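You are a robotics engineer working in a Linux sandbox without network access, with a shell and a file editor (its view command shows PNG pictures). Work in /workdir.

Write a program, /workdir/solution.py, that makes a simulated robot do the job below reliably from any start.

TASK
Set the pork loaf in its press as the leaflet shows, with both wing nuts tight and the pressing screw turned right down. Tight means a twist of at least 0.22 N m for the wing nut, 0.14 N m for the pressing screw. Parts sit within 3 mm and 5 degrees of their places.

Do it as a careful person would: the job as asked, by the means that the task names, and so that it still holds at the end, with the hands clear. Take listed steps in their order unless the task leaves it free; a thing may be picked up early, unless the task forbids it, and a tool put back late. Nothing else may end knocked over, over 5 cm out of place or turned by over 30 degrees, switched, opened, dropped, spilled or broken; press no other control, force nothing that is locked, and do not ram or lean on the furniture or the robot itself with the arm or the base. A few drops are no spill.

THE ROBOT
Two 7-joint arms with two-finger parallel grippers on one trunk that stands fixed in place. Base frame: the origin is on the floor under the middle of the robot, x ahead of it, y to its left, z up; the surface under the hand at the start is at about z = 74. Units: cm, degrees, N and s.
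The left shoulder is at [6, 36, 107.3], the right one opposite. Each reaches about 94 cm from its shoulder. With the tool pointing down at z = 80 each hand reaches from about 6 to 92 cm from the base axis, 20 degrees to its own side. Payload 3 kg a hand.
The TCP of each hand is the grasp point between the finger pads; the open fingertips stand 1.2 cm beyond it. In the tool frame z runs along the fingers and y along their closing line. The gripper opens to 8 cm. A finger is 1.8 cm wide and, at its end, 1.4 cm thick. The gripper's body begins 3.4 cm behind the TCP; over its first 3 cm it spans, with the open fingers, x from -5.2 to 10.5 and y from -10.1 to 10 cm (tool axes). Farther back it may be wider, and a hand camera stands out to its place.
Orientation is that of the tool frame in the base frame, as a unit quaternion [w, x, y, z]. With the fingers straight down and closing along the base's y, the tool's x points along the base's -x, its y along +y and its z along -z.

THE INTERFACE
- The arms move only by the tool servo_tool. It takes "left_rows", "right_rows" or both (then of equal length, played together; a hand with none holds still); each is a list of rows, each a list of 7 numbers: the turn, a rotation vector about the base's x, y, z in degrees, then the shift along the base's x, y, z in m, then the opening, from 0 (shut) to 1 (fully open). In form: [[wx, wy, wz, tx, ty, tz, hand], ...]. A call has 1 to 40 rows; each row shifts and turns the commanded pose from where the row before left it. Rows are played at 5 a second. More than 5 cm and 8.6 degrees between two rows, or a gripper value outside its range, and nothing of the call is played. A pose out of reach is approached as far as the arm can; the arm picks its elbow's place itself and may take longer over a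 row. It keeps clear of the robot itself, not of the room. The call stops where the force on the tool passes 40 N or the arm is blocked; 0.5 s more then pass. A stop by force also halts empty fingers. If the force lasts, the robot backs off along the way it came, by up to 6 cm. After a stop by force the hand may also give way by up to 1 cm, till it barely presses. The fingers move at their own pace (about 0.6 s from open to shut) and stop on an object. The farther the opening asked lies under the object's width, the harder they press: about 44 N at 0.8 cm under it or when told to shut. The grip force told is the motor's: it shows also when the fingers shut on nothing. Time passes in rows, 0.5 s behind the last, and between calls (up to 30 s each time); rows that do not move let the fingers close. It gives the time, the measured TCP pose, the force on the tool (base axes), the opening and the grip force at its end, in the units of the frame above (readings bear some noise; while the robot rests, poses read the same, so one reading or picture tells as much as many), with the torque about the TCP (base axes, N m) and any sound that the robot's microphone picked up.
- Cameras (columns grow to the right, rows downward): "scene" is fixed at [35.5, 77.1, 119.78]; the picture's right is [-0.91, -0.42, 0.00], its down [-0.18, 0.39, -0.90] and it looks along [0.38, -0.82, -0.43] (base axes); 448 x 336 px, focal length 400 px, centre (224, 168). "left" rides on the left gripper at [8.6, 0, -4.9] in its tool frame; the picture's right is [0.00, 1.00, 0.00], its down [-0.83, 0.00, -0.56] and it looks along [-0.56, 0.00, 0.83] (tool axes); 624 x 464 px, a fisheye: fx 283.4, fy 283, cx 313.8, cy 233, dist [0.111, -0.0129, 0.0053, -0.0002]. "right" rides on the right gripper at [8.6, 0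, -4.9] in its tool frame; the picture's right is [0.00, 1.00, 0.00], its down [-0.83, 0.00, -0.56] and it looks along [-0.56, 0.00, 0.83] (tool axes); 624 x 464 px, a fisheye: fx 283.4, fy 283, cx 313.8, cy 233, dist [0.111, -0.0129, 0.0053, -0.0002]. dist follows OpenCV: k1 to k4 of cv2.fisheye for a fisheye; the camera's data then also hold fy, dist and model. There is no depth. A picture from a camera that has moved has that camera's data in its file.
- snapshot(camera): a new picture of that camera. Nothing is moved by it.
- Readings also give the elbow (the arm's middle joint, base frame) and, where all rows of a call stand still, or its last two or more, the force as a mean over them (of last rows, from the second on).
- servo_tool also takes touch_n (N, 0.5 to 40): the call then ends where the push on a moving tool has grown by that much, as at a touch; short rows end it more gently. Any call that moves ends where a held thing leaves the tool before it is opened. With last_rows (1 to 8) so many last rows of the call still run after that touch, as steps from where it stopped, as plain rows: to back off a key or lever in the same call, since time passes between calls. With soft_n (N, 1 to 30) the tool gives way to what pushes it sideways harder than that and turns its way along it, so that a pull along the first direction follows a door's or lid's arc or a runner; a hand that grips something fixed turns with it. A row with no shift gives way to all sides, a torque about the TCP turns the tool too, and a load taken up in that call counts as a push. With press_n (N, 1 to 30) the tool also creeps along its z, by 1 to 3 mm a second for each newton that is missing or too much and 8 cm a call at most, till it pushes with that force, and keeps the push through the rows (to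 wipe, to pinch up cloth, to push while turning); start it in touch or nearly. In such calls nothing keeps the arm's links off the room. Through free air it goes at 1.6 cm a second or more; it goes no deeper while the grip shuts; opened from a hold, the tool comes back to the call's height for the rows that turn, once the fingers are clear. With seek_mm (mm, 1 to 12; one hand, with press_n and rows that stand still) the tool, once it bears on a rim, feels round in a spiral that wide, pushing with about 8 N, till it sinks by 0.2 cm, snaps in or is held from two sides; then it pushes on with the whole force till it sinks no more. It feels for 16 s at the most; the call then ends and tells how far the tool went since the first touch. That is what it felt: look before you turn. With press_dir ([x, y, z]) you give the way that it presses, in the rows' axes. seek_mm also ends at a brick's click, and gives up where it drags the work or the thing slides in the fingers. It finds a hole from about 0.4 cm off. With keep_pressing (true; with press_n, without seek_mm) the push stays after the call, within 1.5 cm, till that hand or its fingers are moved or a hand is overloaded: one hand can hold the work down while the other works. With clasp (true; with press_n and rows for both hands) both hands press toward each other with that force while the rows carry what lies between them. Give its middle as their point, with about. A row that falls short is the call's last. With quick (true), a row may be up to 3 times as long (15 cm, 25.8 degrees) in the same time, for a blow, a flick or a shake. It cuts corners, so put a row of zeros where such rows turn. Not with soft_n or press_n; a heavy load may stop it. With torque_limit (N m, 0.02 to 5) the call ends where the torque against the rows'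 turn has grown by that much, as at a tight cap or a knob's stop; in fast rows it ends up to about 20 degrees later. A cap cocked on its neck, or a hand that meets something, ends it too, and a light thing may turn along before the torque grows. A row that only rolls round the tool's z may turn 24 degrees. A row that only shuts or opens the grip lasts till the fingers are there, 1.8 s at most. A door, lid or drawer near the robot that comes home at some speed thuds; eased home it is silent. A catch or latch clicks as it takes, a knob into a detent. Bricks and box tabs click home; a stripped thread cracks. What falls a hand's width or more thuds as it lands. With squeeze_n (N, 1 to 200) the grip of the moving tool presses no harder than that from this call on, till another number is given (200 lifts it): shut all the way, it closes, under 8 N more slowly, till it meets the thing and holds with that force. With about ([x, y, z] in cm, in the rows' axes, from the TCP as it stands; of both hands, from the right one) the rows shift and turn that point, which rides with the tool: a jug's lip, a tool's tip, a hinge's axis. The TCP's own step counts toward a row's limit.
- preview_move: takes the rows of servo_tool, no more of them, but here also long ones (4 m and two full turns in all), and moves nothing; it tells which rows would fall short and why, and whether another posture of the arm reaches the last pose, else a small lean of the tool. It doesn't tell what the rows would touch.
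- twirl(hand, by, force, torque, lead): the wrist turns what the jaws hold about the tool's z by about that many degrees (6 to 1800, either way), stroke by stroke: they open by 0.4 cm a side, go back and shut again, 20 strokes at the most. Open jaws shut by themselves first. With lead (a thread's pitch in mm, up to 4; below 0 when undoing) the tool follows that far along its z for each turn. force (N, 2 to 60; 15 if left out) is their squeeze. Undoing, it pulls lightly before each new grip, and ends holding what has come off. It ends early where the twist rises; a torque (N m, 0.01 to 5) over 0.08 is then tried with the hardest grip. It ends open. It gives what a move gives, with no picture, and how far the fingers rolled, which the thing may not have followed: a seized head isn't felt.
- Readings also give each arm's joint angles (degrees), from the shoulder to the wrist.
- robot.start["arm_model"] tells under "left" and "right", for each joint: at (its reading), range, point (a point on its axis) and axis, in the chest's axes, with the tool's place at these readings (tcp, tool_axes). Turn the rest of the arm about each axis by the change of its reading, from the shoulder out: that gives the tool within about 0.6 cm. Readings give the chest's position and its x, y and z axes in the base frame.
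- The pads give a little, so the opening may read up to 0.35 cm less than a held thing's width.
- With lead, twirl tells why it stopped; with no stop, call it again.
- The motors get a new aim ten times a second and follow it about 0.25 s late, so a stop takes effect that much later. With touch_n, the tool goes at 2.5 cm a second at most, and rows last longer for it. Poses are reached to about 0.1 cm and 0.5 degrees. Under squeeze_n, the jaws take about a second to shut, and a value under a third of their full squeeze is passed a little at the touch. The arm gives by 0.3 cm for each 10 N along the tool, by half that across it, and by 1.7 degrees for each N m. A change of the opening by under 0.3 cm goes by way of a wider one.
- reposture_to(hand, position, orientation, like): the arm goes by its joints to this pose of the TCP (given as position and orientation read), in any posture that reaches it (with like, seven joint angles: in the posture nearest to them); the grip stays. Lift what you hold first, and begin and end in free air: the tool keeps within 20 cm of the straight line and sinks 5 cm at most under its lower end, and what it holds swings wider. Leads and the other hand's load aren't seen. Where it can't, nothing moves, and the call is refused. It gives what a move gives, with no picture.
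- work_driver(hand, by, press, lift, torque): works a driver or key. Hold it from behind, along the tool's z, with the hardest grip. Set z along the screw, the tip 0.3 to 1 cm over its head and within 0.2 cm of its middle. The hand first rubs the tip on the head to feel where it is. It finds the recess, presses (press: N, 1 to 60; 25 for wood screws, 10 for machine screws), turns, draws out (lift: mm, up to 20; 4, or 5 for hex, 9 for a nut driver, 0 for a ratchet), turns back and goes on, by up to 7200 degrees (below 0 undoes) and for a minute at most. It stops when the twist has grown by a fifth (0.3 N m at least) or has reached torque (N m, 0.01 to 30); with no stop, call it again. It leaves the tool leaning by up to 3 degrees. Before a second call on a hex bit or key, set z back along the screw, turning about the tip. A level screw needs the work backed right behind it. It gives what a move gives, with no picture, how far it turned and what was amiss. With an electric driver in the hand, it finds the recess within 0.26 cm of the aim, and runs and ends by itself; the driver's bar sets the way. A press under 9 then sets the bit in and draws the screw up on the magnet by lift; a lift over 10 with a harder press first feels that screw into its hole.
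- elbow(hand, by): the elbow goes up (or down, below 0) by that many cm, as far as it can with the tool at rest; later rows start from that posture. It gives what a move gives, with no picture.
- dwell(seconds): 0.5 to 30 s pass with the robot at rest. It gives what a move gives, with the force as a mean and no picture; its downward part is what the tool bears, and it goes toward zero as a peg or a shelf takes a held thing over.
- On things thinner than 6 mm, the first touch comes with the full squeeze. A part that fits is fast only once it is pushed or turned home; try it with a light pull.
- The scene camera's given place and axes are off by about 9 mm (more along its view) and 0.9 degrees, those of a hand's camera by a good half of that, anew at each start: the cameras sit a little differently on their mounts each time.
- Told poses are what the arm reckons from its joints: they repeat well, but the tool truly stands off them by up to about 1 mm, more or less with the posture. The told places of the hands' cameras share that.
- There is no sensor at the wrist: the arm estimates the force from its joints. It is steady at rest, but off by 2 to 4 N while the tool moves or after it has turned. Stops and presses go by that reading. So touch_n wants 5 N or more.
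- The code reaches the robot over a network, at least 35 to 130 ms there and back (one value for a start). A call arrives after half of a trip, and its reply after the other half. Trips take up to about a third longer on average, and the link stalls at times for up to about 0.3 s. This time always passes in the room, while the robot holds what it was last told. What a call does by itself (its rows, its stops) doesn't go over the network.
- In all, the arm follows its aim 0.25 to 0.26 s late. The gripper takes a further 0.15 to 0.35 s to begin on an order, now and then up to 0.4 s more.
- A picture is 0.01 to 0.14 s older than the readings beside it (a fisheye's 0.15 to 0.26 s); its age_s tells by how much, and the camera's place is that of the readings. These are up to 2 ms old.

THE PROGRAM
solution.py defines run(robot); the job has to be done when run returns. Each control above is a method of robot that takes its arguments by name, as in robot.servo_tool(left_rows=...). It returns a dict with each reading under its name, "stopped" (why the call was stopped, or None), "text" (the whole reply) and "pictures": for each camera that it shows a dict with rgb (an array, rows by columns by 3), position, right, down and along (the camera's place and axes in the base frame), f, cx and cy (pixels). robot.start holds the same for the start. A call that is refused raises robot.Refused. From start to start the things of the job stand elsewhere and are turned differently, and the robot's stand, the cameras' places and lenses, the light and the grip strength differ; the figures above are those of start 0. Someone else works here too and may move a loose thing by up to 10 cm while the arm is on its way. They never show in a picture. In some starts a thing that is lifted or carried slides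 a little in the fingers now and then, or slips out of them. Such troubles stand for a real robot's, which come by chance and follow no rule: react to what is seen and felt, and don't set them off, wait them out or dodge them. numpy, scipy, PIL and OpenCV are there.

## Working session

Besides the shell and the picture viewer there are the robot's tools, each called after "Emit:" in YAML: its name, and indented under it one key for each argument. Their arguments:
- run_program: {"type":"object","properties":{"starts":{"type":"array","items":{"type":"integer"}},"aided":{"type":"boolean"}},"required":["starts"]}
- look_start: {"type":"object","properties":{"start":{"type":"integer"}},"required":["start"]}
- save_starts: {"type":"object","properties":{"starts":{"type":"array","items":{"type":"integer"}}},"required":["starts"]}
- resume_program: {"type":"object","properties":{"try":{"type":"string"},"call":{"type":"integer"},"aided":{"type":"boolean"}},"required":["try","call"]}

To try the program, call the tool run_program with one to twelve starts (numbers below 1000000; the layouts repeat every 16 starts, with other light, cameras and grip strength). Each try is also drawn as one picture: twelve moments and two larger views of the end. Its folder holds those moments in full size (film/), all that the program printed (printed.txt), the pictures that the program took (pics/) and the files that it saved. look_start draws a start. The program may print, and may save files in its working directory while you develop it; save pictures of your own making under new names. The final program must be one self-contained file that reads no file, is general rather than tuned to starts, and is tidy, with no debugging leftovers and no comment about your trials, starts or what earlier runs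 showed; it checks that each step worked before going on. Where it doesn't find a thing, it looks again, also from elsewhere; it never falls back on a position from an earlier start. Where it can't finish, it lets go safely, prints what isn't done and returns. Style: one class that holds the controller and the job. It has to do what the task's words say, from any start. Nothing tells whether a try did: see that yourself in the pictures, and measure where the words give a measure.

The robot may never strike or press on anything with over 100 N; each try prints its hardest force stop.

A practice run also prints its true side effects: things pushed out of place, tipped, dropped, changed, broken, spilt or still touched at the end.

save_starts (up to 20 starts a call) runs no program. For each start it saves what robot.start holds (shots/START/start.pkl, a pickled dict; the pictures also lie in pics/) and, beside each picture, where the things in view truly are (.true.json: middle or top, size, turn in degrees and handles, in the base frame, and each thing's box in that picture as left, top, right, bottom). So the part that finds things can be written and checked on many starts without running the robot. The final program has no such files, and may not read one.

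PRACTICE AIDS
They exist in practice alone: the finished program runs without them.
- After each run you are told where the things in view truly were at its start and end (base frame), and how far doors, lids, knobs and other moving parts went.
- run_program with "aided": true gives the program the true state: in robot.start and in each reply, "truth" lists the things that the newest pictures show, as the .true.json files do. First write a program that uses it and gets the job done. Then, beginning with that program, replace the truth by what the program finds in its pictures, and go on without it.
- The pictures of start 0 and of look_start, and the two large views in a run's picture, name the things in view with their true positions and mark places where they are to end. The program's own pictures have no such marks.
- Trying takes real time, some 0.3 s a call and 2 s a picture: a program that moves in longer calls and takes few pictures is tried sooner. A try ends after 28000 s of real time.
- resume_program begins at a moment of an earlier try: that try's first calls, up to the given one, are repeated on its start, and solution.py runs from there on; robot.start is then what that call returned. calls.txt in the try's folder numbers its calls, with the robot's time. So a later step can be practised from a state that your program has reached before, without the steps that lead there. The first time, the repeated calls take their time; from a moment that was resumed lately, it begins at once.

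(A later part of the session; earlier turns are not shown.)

```bash
cd /workdir && wc -l src/*.py && cat build.sh
```

```text
   37 src/00_head.py
  180 src/10_shapes.py
  106 src/15_parts.py
  182 src/20_vision.py
   59 src/25_calibration.py
  204 src/30_search.py
  187 src/40_arms.py
  208 src/45_plans.py
  745 src/50_job.py
 1908 total
#!/bin/bash
# ./build.sh            -> final solution.py
# ./build.sh debug [RUN STAGE] [experiment.py]  -> with logging; optionally resumed at a stage of a run
cd /workdir; cat src/*.py > solution.py
[ "$1" = debug ] || exit 0
python3 - "$@" <<'P'
import sys,pickle,glob
a=sys.argv[2:]; opt=''; exp=''
if a and a[-1].endswith('.py'): exp=open(a.pop()).read()
if a and a[-1].startswith('stop'): opt+='STOP_AT = %d\n'%int(a.pop()[4:])
if a:
    st=[s for s in pickle.load(open(glob.glob('runs/%s*/log.pkl'%a[0])[0],'rb'))['states'] if s[0]==int(a[1])][0]
    opt+='RESUME = (%d, %r)\n'%(st[1],st[3]); print('resume at call',st[1],st[2])
open('solution.py','a').write(open('dev/debug_tail.py').read().replace('#@@OPTIONS@@',opt)+'\n'+exp)
P
```

```bash
cd /workdir && sed -n 1,520p src/50_job.py
```

```text
# ---------------------------------------------------------------- the job

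# The leaflet's steps: the part, what it goes on, where on that it comes to rest when it is put
# on, and how deep it goes in for that.
STEPS = [Record(name=name, host=host, seat=np.array([x, 0, z]), depth=mouth - z)
         for name, host, x, z, mouth in [
             ("mould", "foot", 0, PLATE, RING_TOP),
             ("loaf", "mould", 0, 0, 9.0),
             ("plunger", "mould", 0, 7.8, 9.0),
             *[("tube", "foot", x, PLATE, ROD_TOP) for x in RODS],
             ("bar", "foot", 0, TUBE_TOP, ROD_TOP),
             *[("nut", "foot", x, BAR_TOP + 0.75, ROD_TOP) for x in RODS],
             ("screw", "foot", 0, BAR_TOP - 1.5, BAR_TOP)]]
# Threaded parts: the pitch, their height on the foot when right down, the tool's pose on them for
# turning, the width gripped, the opening that clears them, the turn per row when nearly down, the
# turn of a stroke once they are down, and the twist to be reached (N m).
THREADS = dict(
    nut=Record(pitch=0.125, home=BAR_TOP, hold=tool_pose((0, 0, 1.75)), width=1.7, opening=5.6,
               pace=6.0, nudge=6.0, twist=0.36),
    screw=Record(pitch=0.15, home=BAR_TOP - 2.4, hold=tool_pose((0, 0, 5.9)), width=1.4,
                 opening=6.6, pace=2.5, nudge=2.5, twist=0.3))
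# Tool poses of the survey, for the right hand and mirrored for the left: x, |y|, z, yaw, pitch.
SURVEY = [(56, 40, 104, 0, 10), (72, 44, 102, 0, 15), (72, 36, 103, 90, -10),
          (68, 26, 104, 140, 10), (68, 24, 104, 45, 20), (70, 24, 104, -75, 0)]
PARKED = (36, 56, 104, -34, 0)
SURE = 0.42                     # share of a thing's edges that has to be seen
HELD_WELL = 0.7                 # the same for a held part whose pose leaves no doubt


def station(hand, x, y, z, yaw, pitch):
    return tool_pose((x, y * SIDE[hand], z), -yaw * SIDE[hand], pitch)


class Trouble(Exception):
    """A step did not work out."""


class PressSetter:
    """Finds the parts and puts the press together, step by step."""

    def __init__(self, robot):
        self.robot = robot
        self.state = dict(robot.start)
        self.opening = dict.fromkeys(HANDS, 8.0)
        self.mounts, self.tints = {}, {}
        self.table, self.inside = 74.0, None
        names = ["board", "board", "leaflet", "foot", "bar", "loaf", "tube", "tube", "nut", "nut",
                 "screw", "plunger", "mould"]
        self.things = [Record(name=name, frame=None, score=0.0, misses=0, step=None)
                       for name in names]
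        self.foot = self.named("foot")[0]
        self.fixtures = []
        self.hand = None            # the hand that is at work
        self.held = None            # the part in it, with its pose in the tool frame
        self.step = None            # the step that is being done
        self.surveys = 0
        self.doubts = 0             # looks that found fault since anything last went well

    # ------------------------------------------------------------ moving

    def tool(self, hand=None):
        hand = hand or self.hand
        w, x, y, z = self.state[hand + "_orientation"]
        return pose(self.state[hand + "_position"], Rotation.from_quat([x, y, z, w]).as_matrix())

    def reading(self, name):
        return self.state[f"{self.hand}_{name}"]

    def play(self, steps, rest=0, **options):
        """Play each hand's turns and shifts; gives why the robot stopped short, or None."""
        count = max(len(own) for own in steps.values()) + rest
        rows = {hand + "_rows": [[*map(float, step), self.opening[hand] / 8]
                                 for step in [*own, *np.zeros((count - len(own), 6))]]
                for hand, own in steps.items()}
        for first in range(0, count, 40):
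            self.state = self.robot.servo_tool(
                **{name: own[first:first + 40] for name, own in rows.items()}, **options)
            if self.state["stopped"]:
                return self.state["stopped"]
        return None

    def follow(self, paths, stride, rest=2):
        """Take the hands along paths of tool poses through free air."""
        stopped = self.play({hand: steps_along(path, stride) for hand, path in paths.items()}, rest)
        if stopped:
            raise Trouble(f"the arm was stopped: {stopped}")
        for hand, path in paths.items():
            error = inverse(path[-1]) @ self.tool(hand)
            if np.linalg.norm(error[:3, 3]) > 1 or np.linalg.norm(turn_of(error[:3, :3])) > 4:
                raise Trouble(f"the {hand} arm did not get where it was sent")

    def move(self, goal, stride=1.5, rest=2):
        self.follow({self.hand: np.array([self.tool(), goal])}, stride, rest)

    def feel(self, goal, force=7.0, stride=0.4):
        """Go straight toward the goal until something is touched; gives the distance left."""
        steps = steps_along(np.array([self.tool(), goal]), stride, 3.0)
        stopped = self.play({self.hand: steps}, touch_n=force)
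        if self.held and not self.gripping(self.held.width):
            raise Trouble(f"the {self.held.thing.name} has left the fingers: {stopped}")
        return np.linalg.norm(self.tool()[:3, 3] - goal[:3, 3])

    def open_to(self, width, **options):
        self.opening[self.hand] = min(8.0, width)
        self.play({self.hand: np.zeros((1, 6))}, **options)
        return self.reading("gripper_width")

    def gripping(self, width):
        return abs(self.reading("gripper_width") - width) < 0.5

    def travel(self, goal):
        """Up, over everything on the way, and down to the goal."""
        start, maps = self.tool(), self.maps(self.held and self.held.thing)
        path = route(self.hand, start, goal)
        points = [palm_points(), finger_points(8.0), finger_points(round(self.opening[self.hand], 1))]
        if self.held:
            points.append(carried(self.held.pose, kinds()[self.held.thing.name].body.points))
        points = np.vstack(points).astype(np.float32)
        heights = maps.widened[-1]
        if np.linalg.norm((goal - start)[:2, 3]) > 10:
            heights = np.maximum(heights, self.loose_top())
        lack = np.maximum(2 - headroom(heights, path, points), 1 - arm_headroom(maps, self.hand, path))
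        path = within_reach(self.hand, arched(path, lack))
        self.follow({self.hand: np.array([start, *path, goal])}, 3.0 if self.held else 4.0)
        self.lift_elbow(self.hand)

    def lift_elbow(self, hand):
        """Bring the elbow back up; the shoulder winds itself round a little on every trip."""
        for _ in range(3):
            if abs(self.state[hand + "_joint angles"][2]) > 24:
                self.state = self.robot.elbow(hand=hand, by=10)

    def loose_top(self):
        """The top of the highest loose part, which someone may have put anywhere meanwhile."""
        return self.table + BOARD + max([0.0] + [
            np.ptp(carried(thing.frame, kinds()[thing.name].body.corners)[:, 2])
            for thing in self.things if thing.name in SLIDE and thing.name != "tube" and not thing.step
            and thing.frame is not None and not (self.held and self.held.thing is thing)])

    def park(self):
        if self.hand:
            self.travel(station(self.hand, *PARKED))
        self.hand = None

    def use(self, hand):
        if self.hand != hand:
            self.park()
        self.hand = hand

    def withdraw(self, tool, by):
        """The pose this far back from a grip: as nearly upward as the flats of the fingers allow."""
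        return shifted(tool, by * unit([0, 0, 1] - tool[:3, 1] * tool[2, 1]))

    # ------------------------------------------------------------ looking

    def named(self, name):
        return [thing for thing in self.things if thing.name == name]

    def bodies(self, *without):
        """Shapes and poses of the things whose place is known."""
        return [(kinds()[thing.name].bulk, thing.frame) for thing in self.things + self.fixtures
                if thing.frame is not None and not any(thing is other for other in without)]

    def hiders(self, *without):
        """What may hide a thing from the cameras."""
        return self.bodies(*without, *self.named("board"))

    def maps(self, without=None, foot_frame=None):
        bodies = self.bodies(without, self.foot)
        if without is not self.foot:
            bodies.append((kinds()["foot"].bulk, self.foot.frame if foot_frame is None else foot_frame))
        across = grid(0.5)[self.inside > 0][:, 1]
        return obstacles(bodies, self.table, (across.min() - 1, across.max() + 1))

    def look(self, hand=None):
        hand = hand or self.hand
        picture = self.robot.snapshot(camera=hand)["pictures"][hand]
        view = make_view(picture, hand, self.tool(hand), self.state[hand + "_gripper_width"])
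        if self.mounts:
            correct_view(view, self.mounts[hand])
            paint(view, self.tints[hand])
        return view

    def sweep(self):
        """Pictures of the table from all round, each time from somewhat different places."""
        back, turn = [(0, 0), (4, -22), (2, 18)][self.surveys % 3]
        self.surveys += 1
        self.park()

        def go(**stations):
            self.follow({hand: route(hand, self.tool(hand), station(hand, *place))
                         for hand, place in stations.items()}, 4.5)
            for hand in HANDS:
                self.lift_elbow(hand)

        views = []
        self.opening = dict.fromkeys(HANDS, 8.0)
        for x, y, z, yaw, pitch in SURVEY:
            go(**dict.fromkeys(HANDS, (x - back, y, z, yaw + turn, pitch)))
            views += [self.look(hand) for hand in HANDS]
        for hand, other in (HANDS, HANDS[::-1]):
            go(**{hand: (66 - back, 5, 105, turn, 10), other: PARKED})
            views.append(self.look(hand))
            self.hand = hand
        return views

    def calibrate(self, views):
        self.mounts = mounting_errors(views)
        for view in views:
            correct_view(view, self.mounts[view.hand])
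        for hand in HANDS:
            self.tints[hand] = table_tint([view for view in views if view.hand == hand], self.table)
        for view in views:
            paint(view, self.tints[view.hand])
        self.inside = table_top(views, self.table)

    def settled(self, name, frame):
        """A fitted pose, made exactly upright and put on its support where it nearly is."""
        frame = max(twins(name, frame), key=lambda twin: (round(twin[2, 2], 2), twin[:3, 0] @ frame[:3, 0]))
        lean = angle_between(frame[:3, 2], [0, 0, 1])
        if lean > (1.5 if name == "bar" else 6):
            return frame
        middle = kinds()[name].body.middle
        rotation = swing(frame[:3, 2], [0, 0, 1]) @ frame[:3, :3]
        frame = pose(carried(frame, middle) - rotation @ middle, rotation)
        for level in (self.table, self.table + BOARD):
            if abs(frame[2, 3] - level) < 0.25:
                frame[2, 3] = level
        return frame

    def update(self, thing, frame):
        """Note a thing's new pose; what is on the press goes with its foot."""
        frame = self.settled(thing.name, frame)
        if thing is self.foot and thing.frame is not None:
            frame = max(spun(frame, 180), key=lambda twin: twin[:3, 0] @ thing.frame[:3, 0])
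            frame[2, 3] = self.table
            for part in self.mounted():
                part.frame = frame @ inverse(thing.frame) @ part.frame
        thing.frame = frame

    def mounted(self):
        """The parts that are on the press."""
        return [thing for thing in self.things if thing.step]

    def model(self, thing):
        """The shape to fit for a thing, and what may hide it; the foot has its tubes and bar on."""
        own = [part for part in self.mounted() if thing is self.foot and part.name in ("tube", "bar")]
        body = joined([(kinds()[part.name].body, inverse(thing.frame) @ part.frame)
                       for part in [thing, *own]])
        return body, self.hiders(thing, self.held and self.held.thing, *own)

    def recheck(self, thing, views):
        """Fit a thing anew where it was; tells whether it is still there."""
        body, others = self.model(thing)
        near = nearest_views(views, carried(thing.frame, body.middle * [1, 1, 0.3]), 7)
        found = fit(body, thing.frame, near, leeway([0.2] * 3, [2] * 3), others)
        there = found.score > max(SURE, 0.75 * thing.score)
        if there:
            self.update(thing, found.frame)
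        return there

    def floor_for(self, thing, tumbled_off):
        """Maps of the height that a thing may stand at, and of where there is room for it."""
        def heights(things):
            return height_map([(kinds()[other.name].bulk, other.frame) for other in things
                               if other.frame is not None and other is not thing], self.table, 0.5)

        ground = np.minimum(heights(self.named("board")), self.table + BOARD)
        if thing.name == "board":
            return ground, (self.inside > 0) & ~ndimage.binary_dilation(ground > self.table, iterations=16)
        if tumbled_off:
            ground = np.maximum(ground, np.minimum(heights([self.foot]), self.table + PLATE))
        taken = heights([other for other in self.things if other.name != "board"
                         and not (thing is self.foot and other.step)])
        return ground, (self.inside > 0) & ~ndimage.binary_dilation(taken > ground + 0.8 * tumbled_off)

    def find(self, thing, views):
        """Search the views for a thing; a part that got lost may also lean or be on the press."""
        kind, astray = kinds()[thing.name], self.surveys > 1 and thing.name in SLIDE
        aside = self.mounted() if thing is self.foot else [self.foot] if astray else []
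        fits = [search(kind, kind.rests + (tumbled(thing.name) if astray else []), views,
                       *self.floor_for(thing, astray), self.hiders(thing, *aside))]
        if astray and self.step and self.step.name == thing.name:
            rises = np.r_[np.arange(0, self.step.depth - 0.5, 1.5), self.step.depth]
            fits += [refit(kind, raised(frame, rise), views, self.hiders(thing), 0.3) for rise in rises
                     for frame in spun(self.seat_of(self.step), 30)[:6 if thing.name in THREADS else 1]]
        found = max(filter(None, fits), key=lambda found: found.score + 0.3 * found.colour, default=None)
        if not found or found.score < (SURE if thing.misses < 2 else SURE - 0.06):
            return False
        if thing is self.foot and thing.frame is None:
            self.level_table(found.frame)
        thing.score = found.score
        self.update(thing, found.frame)
        return True

    def mount_rack(self, views):
        """Find which board carries the rack, and which way round."""
        frames = [twin for board in self.named("board") if board.frame is not None
                  for twin in twins("board", board.frame)]
        scores = [fit(kinds()["rack"].body, frame, views, leeway([0.1] * 3, [0.1] * 3)).score
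                  for frame in frames]
        self.fixtures = [thing for thing in self.fixtures if thing.name != "rack"]
        if frames:
            self.fixtures.append(Record(name="rack", frame=frames[np.argmax(scores)]))

    def survey(self):
        """Look the whole table over and note where everything is."""
        views = self.sweep()
        if not self.mounts:
            self.calibrate(views)
        lost = [thing for thing in self.things
                if not thing.step and (thing.frame is None or not self.recheck(thing, views))]
        for thing in lost:
            if thing is not self.foot:
                thing.frame = None
        for thing in lost:
            thing.misses = 0 if self.find(thing, views) else thing.misses + 1
        self.mount_rack(views)
        missing = [thing.name for thing in lost if 0 < thing.misses < 3]
        if missing or self.foot.frame is None:
            raise Trouble(f"not found: {', '.join(missing) or 'foot'}")

    def level_table(self, foot_frame):
        """Take the table's height from the large things that lie flat on it."""
        flat = [thing for thing in self.things if thing.frame is not None]
        boards = [thing.frame[2, 3] for thing in flat if thing.name == "board"]
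        self.table = float(np.mean([foot_frame[2, 3]] * 2 + boards))
        for thing in flat:
            thing.frame[2, 3] = self.table

    def fit_in(self, view, thing, spread, pivot=None, start=None):
        """Fit a thing to one close view, with the held part and the other things in the way."""
        body, others = self.model(thing)
        if self.held:
            others.append((kinds()[self.held.thing.name].bulk, view.tool @ self.held.pose))
        return fit(body, thing.frame if start is None else start, [view], spread, others, pivot)

    def confirm(self, thing):
        """Check from close by that a thing and its neighbours are as known; gives its fine pose."""
        view, enough = self.look(), max(0.12, SURE - 0.04 - 0.15 * self.doubts)
        lean = 0.3 if thing.frame[2, 2] > 0.9999 else 1.5
        found = self.fit_in(view, thing, leeway([0.3, 0.3, 0.07], [lean, lean, 3]))
        moved = found.score < enough or np.linalg.norm((found.frame - thing.frame)[:3, 3]) > 0.9
        for other in self.things:
            if (other.name in SLIDE and other is not thing and not other.step and not self.doubts
                    and other.frame is not None
                    and np.linalg.norm((other.frame - thing.frame)[:2, 3]) < 16
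                    and len(outline(kinds()[other.name].body, other.frame, view, self.hiders(other))[0]) > 60):
                moved |= self.fit_in(view, other, leeway([0.25] * 3, [2] * 3)).score < 0.25
        if moved:
            self.doubts += 1
            raise Trouble(f"things near the {thing.name} are not where they were")
        return found.frame

    def measure_hold(self, view):
        """Find how the held part sits in the fingers, where it may slide; tells if it was seen."""
        held, axes = self.held, view.tool[:3, :3]
        body, frame = kinds()[held.thing.name].body, view.tool @ held.pose
        down = unit(axes[:, 1] * axes[2, 1] - [0, 0, 1])

        def fitted(slip, skew, drop=0.0, aside=0.0, tilt=0.0):
            step = np.r_[drop * down + aside * np.cross(axes[:, 1], down), tilt * axes[:, 1]]
            return fit(body, nudged(frame, view.tool[:3, 3], step), [view],
                       leeway([slip, 0.05, slip], [skew, 12 * slip, 1], axes), pivot=view.tool[:3, 3])

        found, skew = fitted(0.12, 0.6), 12 if held.skew else 1
        fits = [fitted(0.5, skew, drop) for drop in (0, 0.8, 1.6)]
        if max(other.score for other in [found, *fits]) < HELD_WELL:
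            fits += [fitted(0.5, skew, *start) for start in itertools.product(
                (-0.8, 0, 0.8, 1.6, 2.4), (-0.9, 0, 0.9), (-14, 0, 14))]
        found = max([found, *fits], key=lambda other: other.score + 0.04 * (other is found))
        if found.score > SURE:
            held.pose = inverse(view.tool) @ found.frame
        return found.score > SURE

    # ------------------------------------------------------------ handling parts

    def pick(self, thing, carry):
        """Look at a part from close by, grip it and lift it off its support."""
        grip, body = carry.grip, kinds()[thing.name].body
        self.use(carry.hand)
        self.opening[self.hand] = min(8.0, grip.opening)
        height = max(3.5, carried(thing.frame, body.corners)[:, 2].max() + 3.5 - carry.tool[2, 3])
        self.travel(self.withdraw(carry.tool, height))
        before = thing.frame
        thing.frame = self.refined(thing, self.confirm(thing))
        tool = thing.frame @ inverse(before) @ carry.tool
        self.move(self.withdraw(tool, height - 1.5), rest=0)
        left = self.feel(tool)
        if left > 0.3:
            raise Trouble(f"the hand met something on its way down to the {thing.name}")
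        hold = inverse(self.tool()) @ thing.frame
        width = self.open_to(0)
        if not -0.5 < width - grip.width < (0.6 if grip.skew else 0.3):
            raise Trouble(f"the fingers did not get hold of the {thing.name}")
        hold[1, 3] -= carried(hold, grip.tool[:3, 3])[1]
        self.held = Record(thing=thing, pose=hold, width=width, skew=grip.skew)
        if thing.name == "tube" and thing.frame[2, 2] > 0.9:
            self.fixtures.append(Record(name="peg", frame=thing.frame))
        self.move(raised(self.tool(), 4), 0.8, rest=0)

    def refined(self, thing, frame):
        """The fitted pose, kept upright if the thing was taken to stand upright."""
        return self.settled(thing.name, frame) if thing.frame[2, 2] > 0.9999 else frame

    def let_go(self, opening, frame):
        """Open the fingers on a part that is to stay in this pose, and draw the hand clear of it."""
        thing, self.held = self.held.thing, None
        thing.frame = frame
        self.open_to(opening)
        top = carried(frame, kinds()[thing.name].body.corners)[:, 2].max()
        self.move(self.withdraw(self.tool(), max(4, top + 3.5 - self.tool()[2, 3])), 1.0)

    def choose_spot(self, places):
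        """The best pose for the held part among these places."""
        maps = self.maps(self.held.thing)
        spots = [best_place(maps, self.hand, place, inverse(self.held.pose), self.held.width)
                 for place in places]
        spot = min(spots, key=lambda spot: spot.cost, default=Record(cost=np.inf))
        if spot.cost == np.inf:
            raise Trouble(f"the {self.held.thing.name} cannot be put there as it is held")
        return spot

    def put_down(self, places):
        """Put the held part down on the table, with a long feel for it if its pose is in doubt."""
        spot = self.choose_spot(places)
        self.travel(raised(spot.frame @ inverse(self.held.pose), 4))
        seen = self.measure_hold(self.look())
        tool = raised(spot.frame @ inverse(self.held.pose), spot.rise - 0.2)
        self.move(raised(tool, 1.5 if seen else 4), rest=0)
        if self.feel(tool if seen else raised(tool, -2)) > 0.8 and seen:
            self.fixtures.append(Record(name="peg", frame=pose(spot.frame[:3, 3])))
            raise Trouble(f"something is in the way of the {self.held.thing.name}")
        self.let_go(spot.opening, spot.frame)

    def seat_of(self, step):
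        return self.named(step.host)[0].frame @ pose(step.seat)

    def aim(self, step, before=None):
        """Look at the held part and its host; gives the seat's pose, as before if it is hidden."""
        view, host, mouth = self.look(), self.named(step.host)[0], step.seat + [0, 0, step.depth]
        if not self.measure_hold(view):
            raise Trouble(f"the {step.name} is not seen well in the fingers")
        found = self.fit_in(view, host, leeway([0.2, 0.2, 0.06], [0.3, 0.3, 0.6]),
                            carried(host.frame, mouth))
        if before and found.count < 0.45 * before.count:
            return before
        if found.score < 0.3:
            raise Trouble(f"the {host.name} is not seen where it was")
        turn = wrapped(heading(found.frame[:3, 0]) - heading(host.frame[:3, 0]))
        return Record(point=carried(found.frame, mouth) - [0, 0, step.depth], turn=about_z(turn),
                      count=found.count)

    def insert(self, step, place):
        """Line the held part up over its seat and lower it in, feeling round where it catches."""
        name, depth = self.held.thing.name, place.depth
        spot = self.choose_spot([place])
        lookout = raised(spot.frame @ inverse(self.held.pose), depth + 3)
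        if name == "bar":               # lined up, the bar hides the whole press from the camera
            inward = np.sign(lookout[:3, 1] @ -posture(self.hand, lookout).outward) or 1
            lookout = shifted(lookout, 4.5 * inward * lookout[:3, 1])
        self.travel(lookout)
        aim = self.aim(step)

        def seated():
            return pose(aim.point, aim.turn @ spot.frame[:3, :3])

        def tool_at(height):
            return raised(seated(), height) @ inverse(self.held.pose)

        def height():
            return (self.tool() @ self.held.pose)[2, 3] - aim.point[2]

        for attempt in range(4):
            self.move(tool_at(depth + 0.9), 1.0)
            aim = self.aim(step, aim)
            fine = best_place(self.maps(self.held.thing), self.hand,
                              make_place(seated()[None], 0, place.slide), inverse(self.held.pose),
                              self.held.width)
            rise = fine.rise if fine.cost < np.inf else spot.rise
            self.move(tool_at(depth + 0.35), 0.3, rest=0)
            for _ in range(4):
                goal = rise or -0.7
                entry = max(goal, depth - 1.8)
                if height() > entry + 0.1:
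                    self.feel(raised(self.tool(), entry - height()), 8.0, 0.2)
                if goal + 0.1 < height() < entry + 0.2 and entry > goal:
                    self.feel(raised(self.tool(), goal - height()), 10.0, 0.5)
                if height() < rise + 0.3:
                    if height() < rise - 0.1 and rise:
                        self.move(raised(self.tool(), rise - height()), 0.3)
                    return Record(frame=seated(), opening=spot.opening)
                if not self.seek(3 + attempt):
                    break
            self.move(raised(self.tool(), depth + 0.9 - height()), 0.6, rest=0)
            aim = self.aim(step, aim)
        raise Trouble(f"the {name} does not go in")

    def seek(self, reach):
        """Feel round with the held part, this many mm wide; tells whether it sank."""
        before = self.tool()[2, 3]
        self.play({self.hand: np.zeros((1, 6))}, press_n=9, seek_mm=reach, press_dir=[0, 0, -1])
        if not self.gripping(self.held.width):
            raise Trouble(f"the {self.held.thing.name} has left the fingers")
        return self.tool()[2, 3] < before - 0.2

    def sits(self, step, frame, seat):
        """Whether a part in this pose is on the seat of its step."""
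        twin = max(twins(step.name, frame), key=lambda twin: np.trace(twin[:3, :3].T @ seat[:3, :3]))
        error, loose = inverse(seat) @ twin, step.name in THREADS
        return (np.linalg.norm(error[:2, 3]) < 0.45 and -0.45 - 0.6 * loose < error[2, 3] < 0.45
                and angle_between(error[:3, 2], [0, 0, 1]) < (10 if loose else 5)
                and (step.name != "bar" or error[0, 0] > 0.998))

    def check_seated(self, thing, step):
        """Look whether a part that was let go sits on its seat."""
        view, host = self.look(), self.named(step.host)[0]
        found = self.fit_in(view, thing, leeway([0.15, 0.15, 0.15], [1.5, 1.5, 2]))
```

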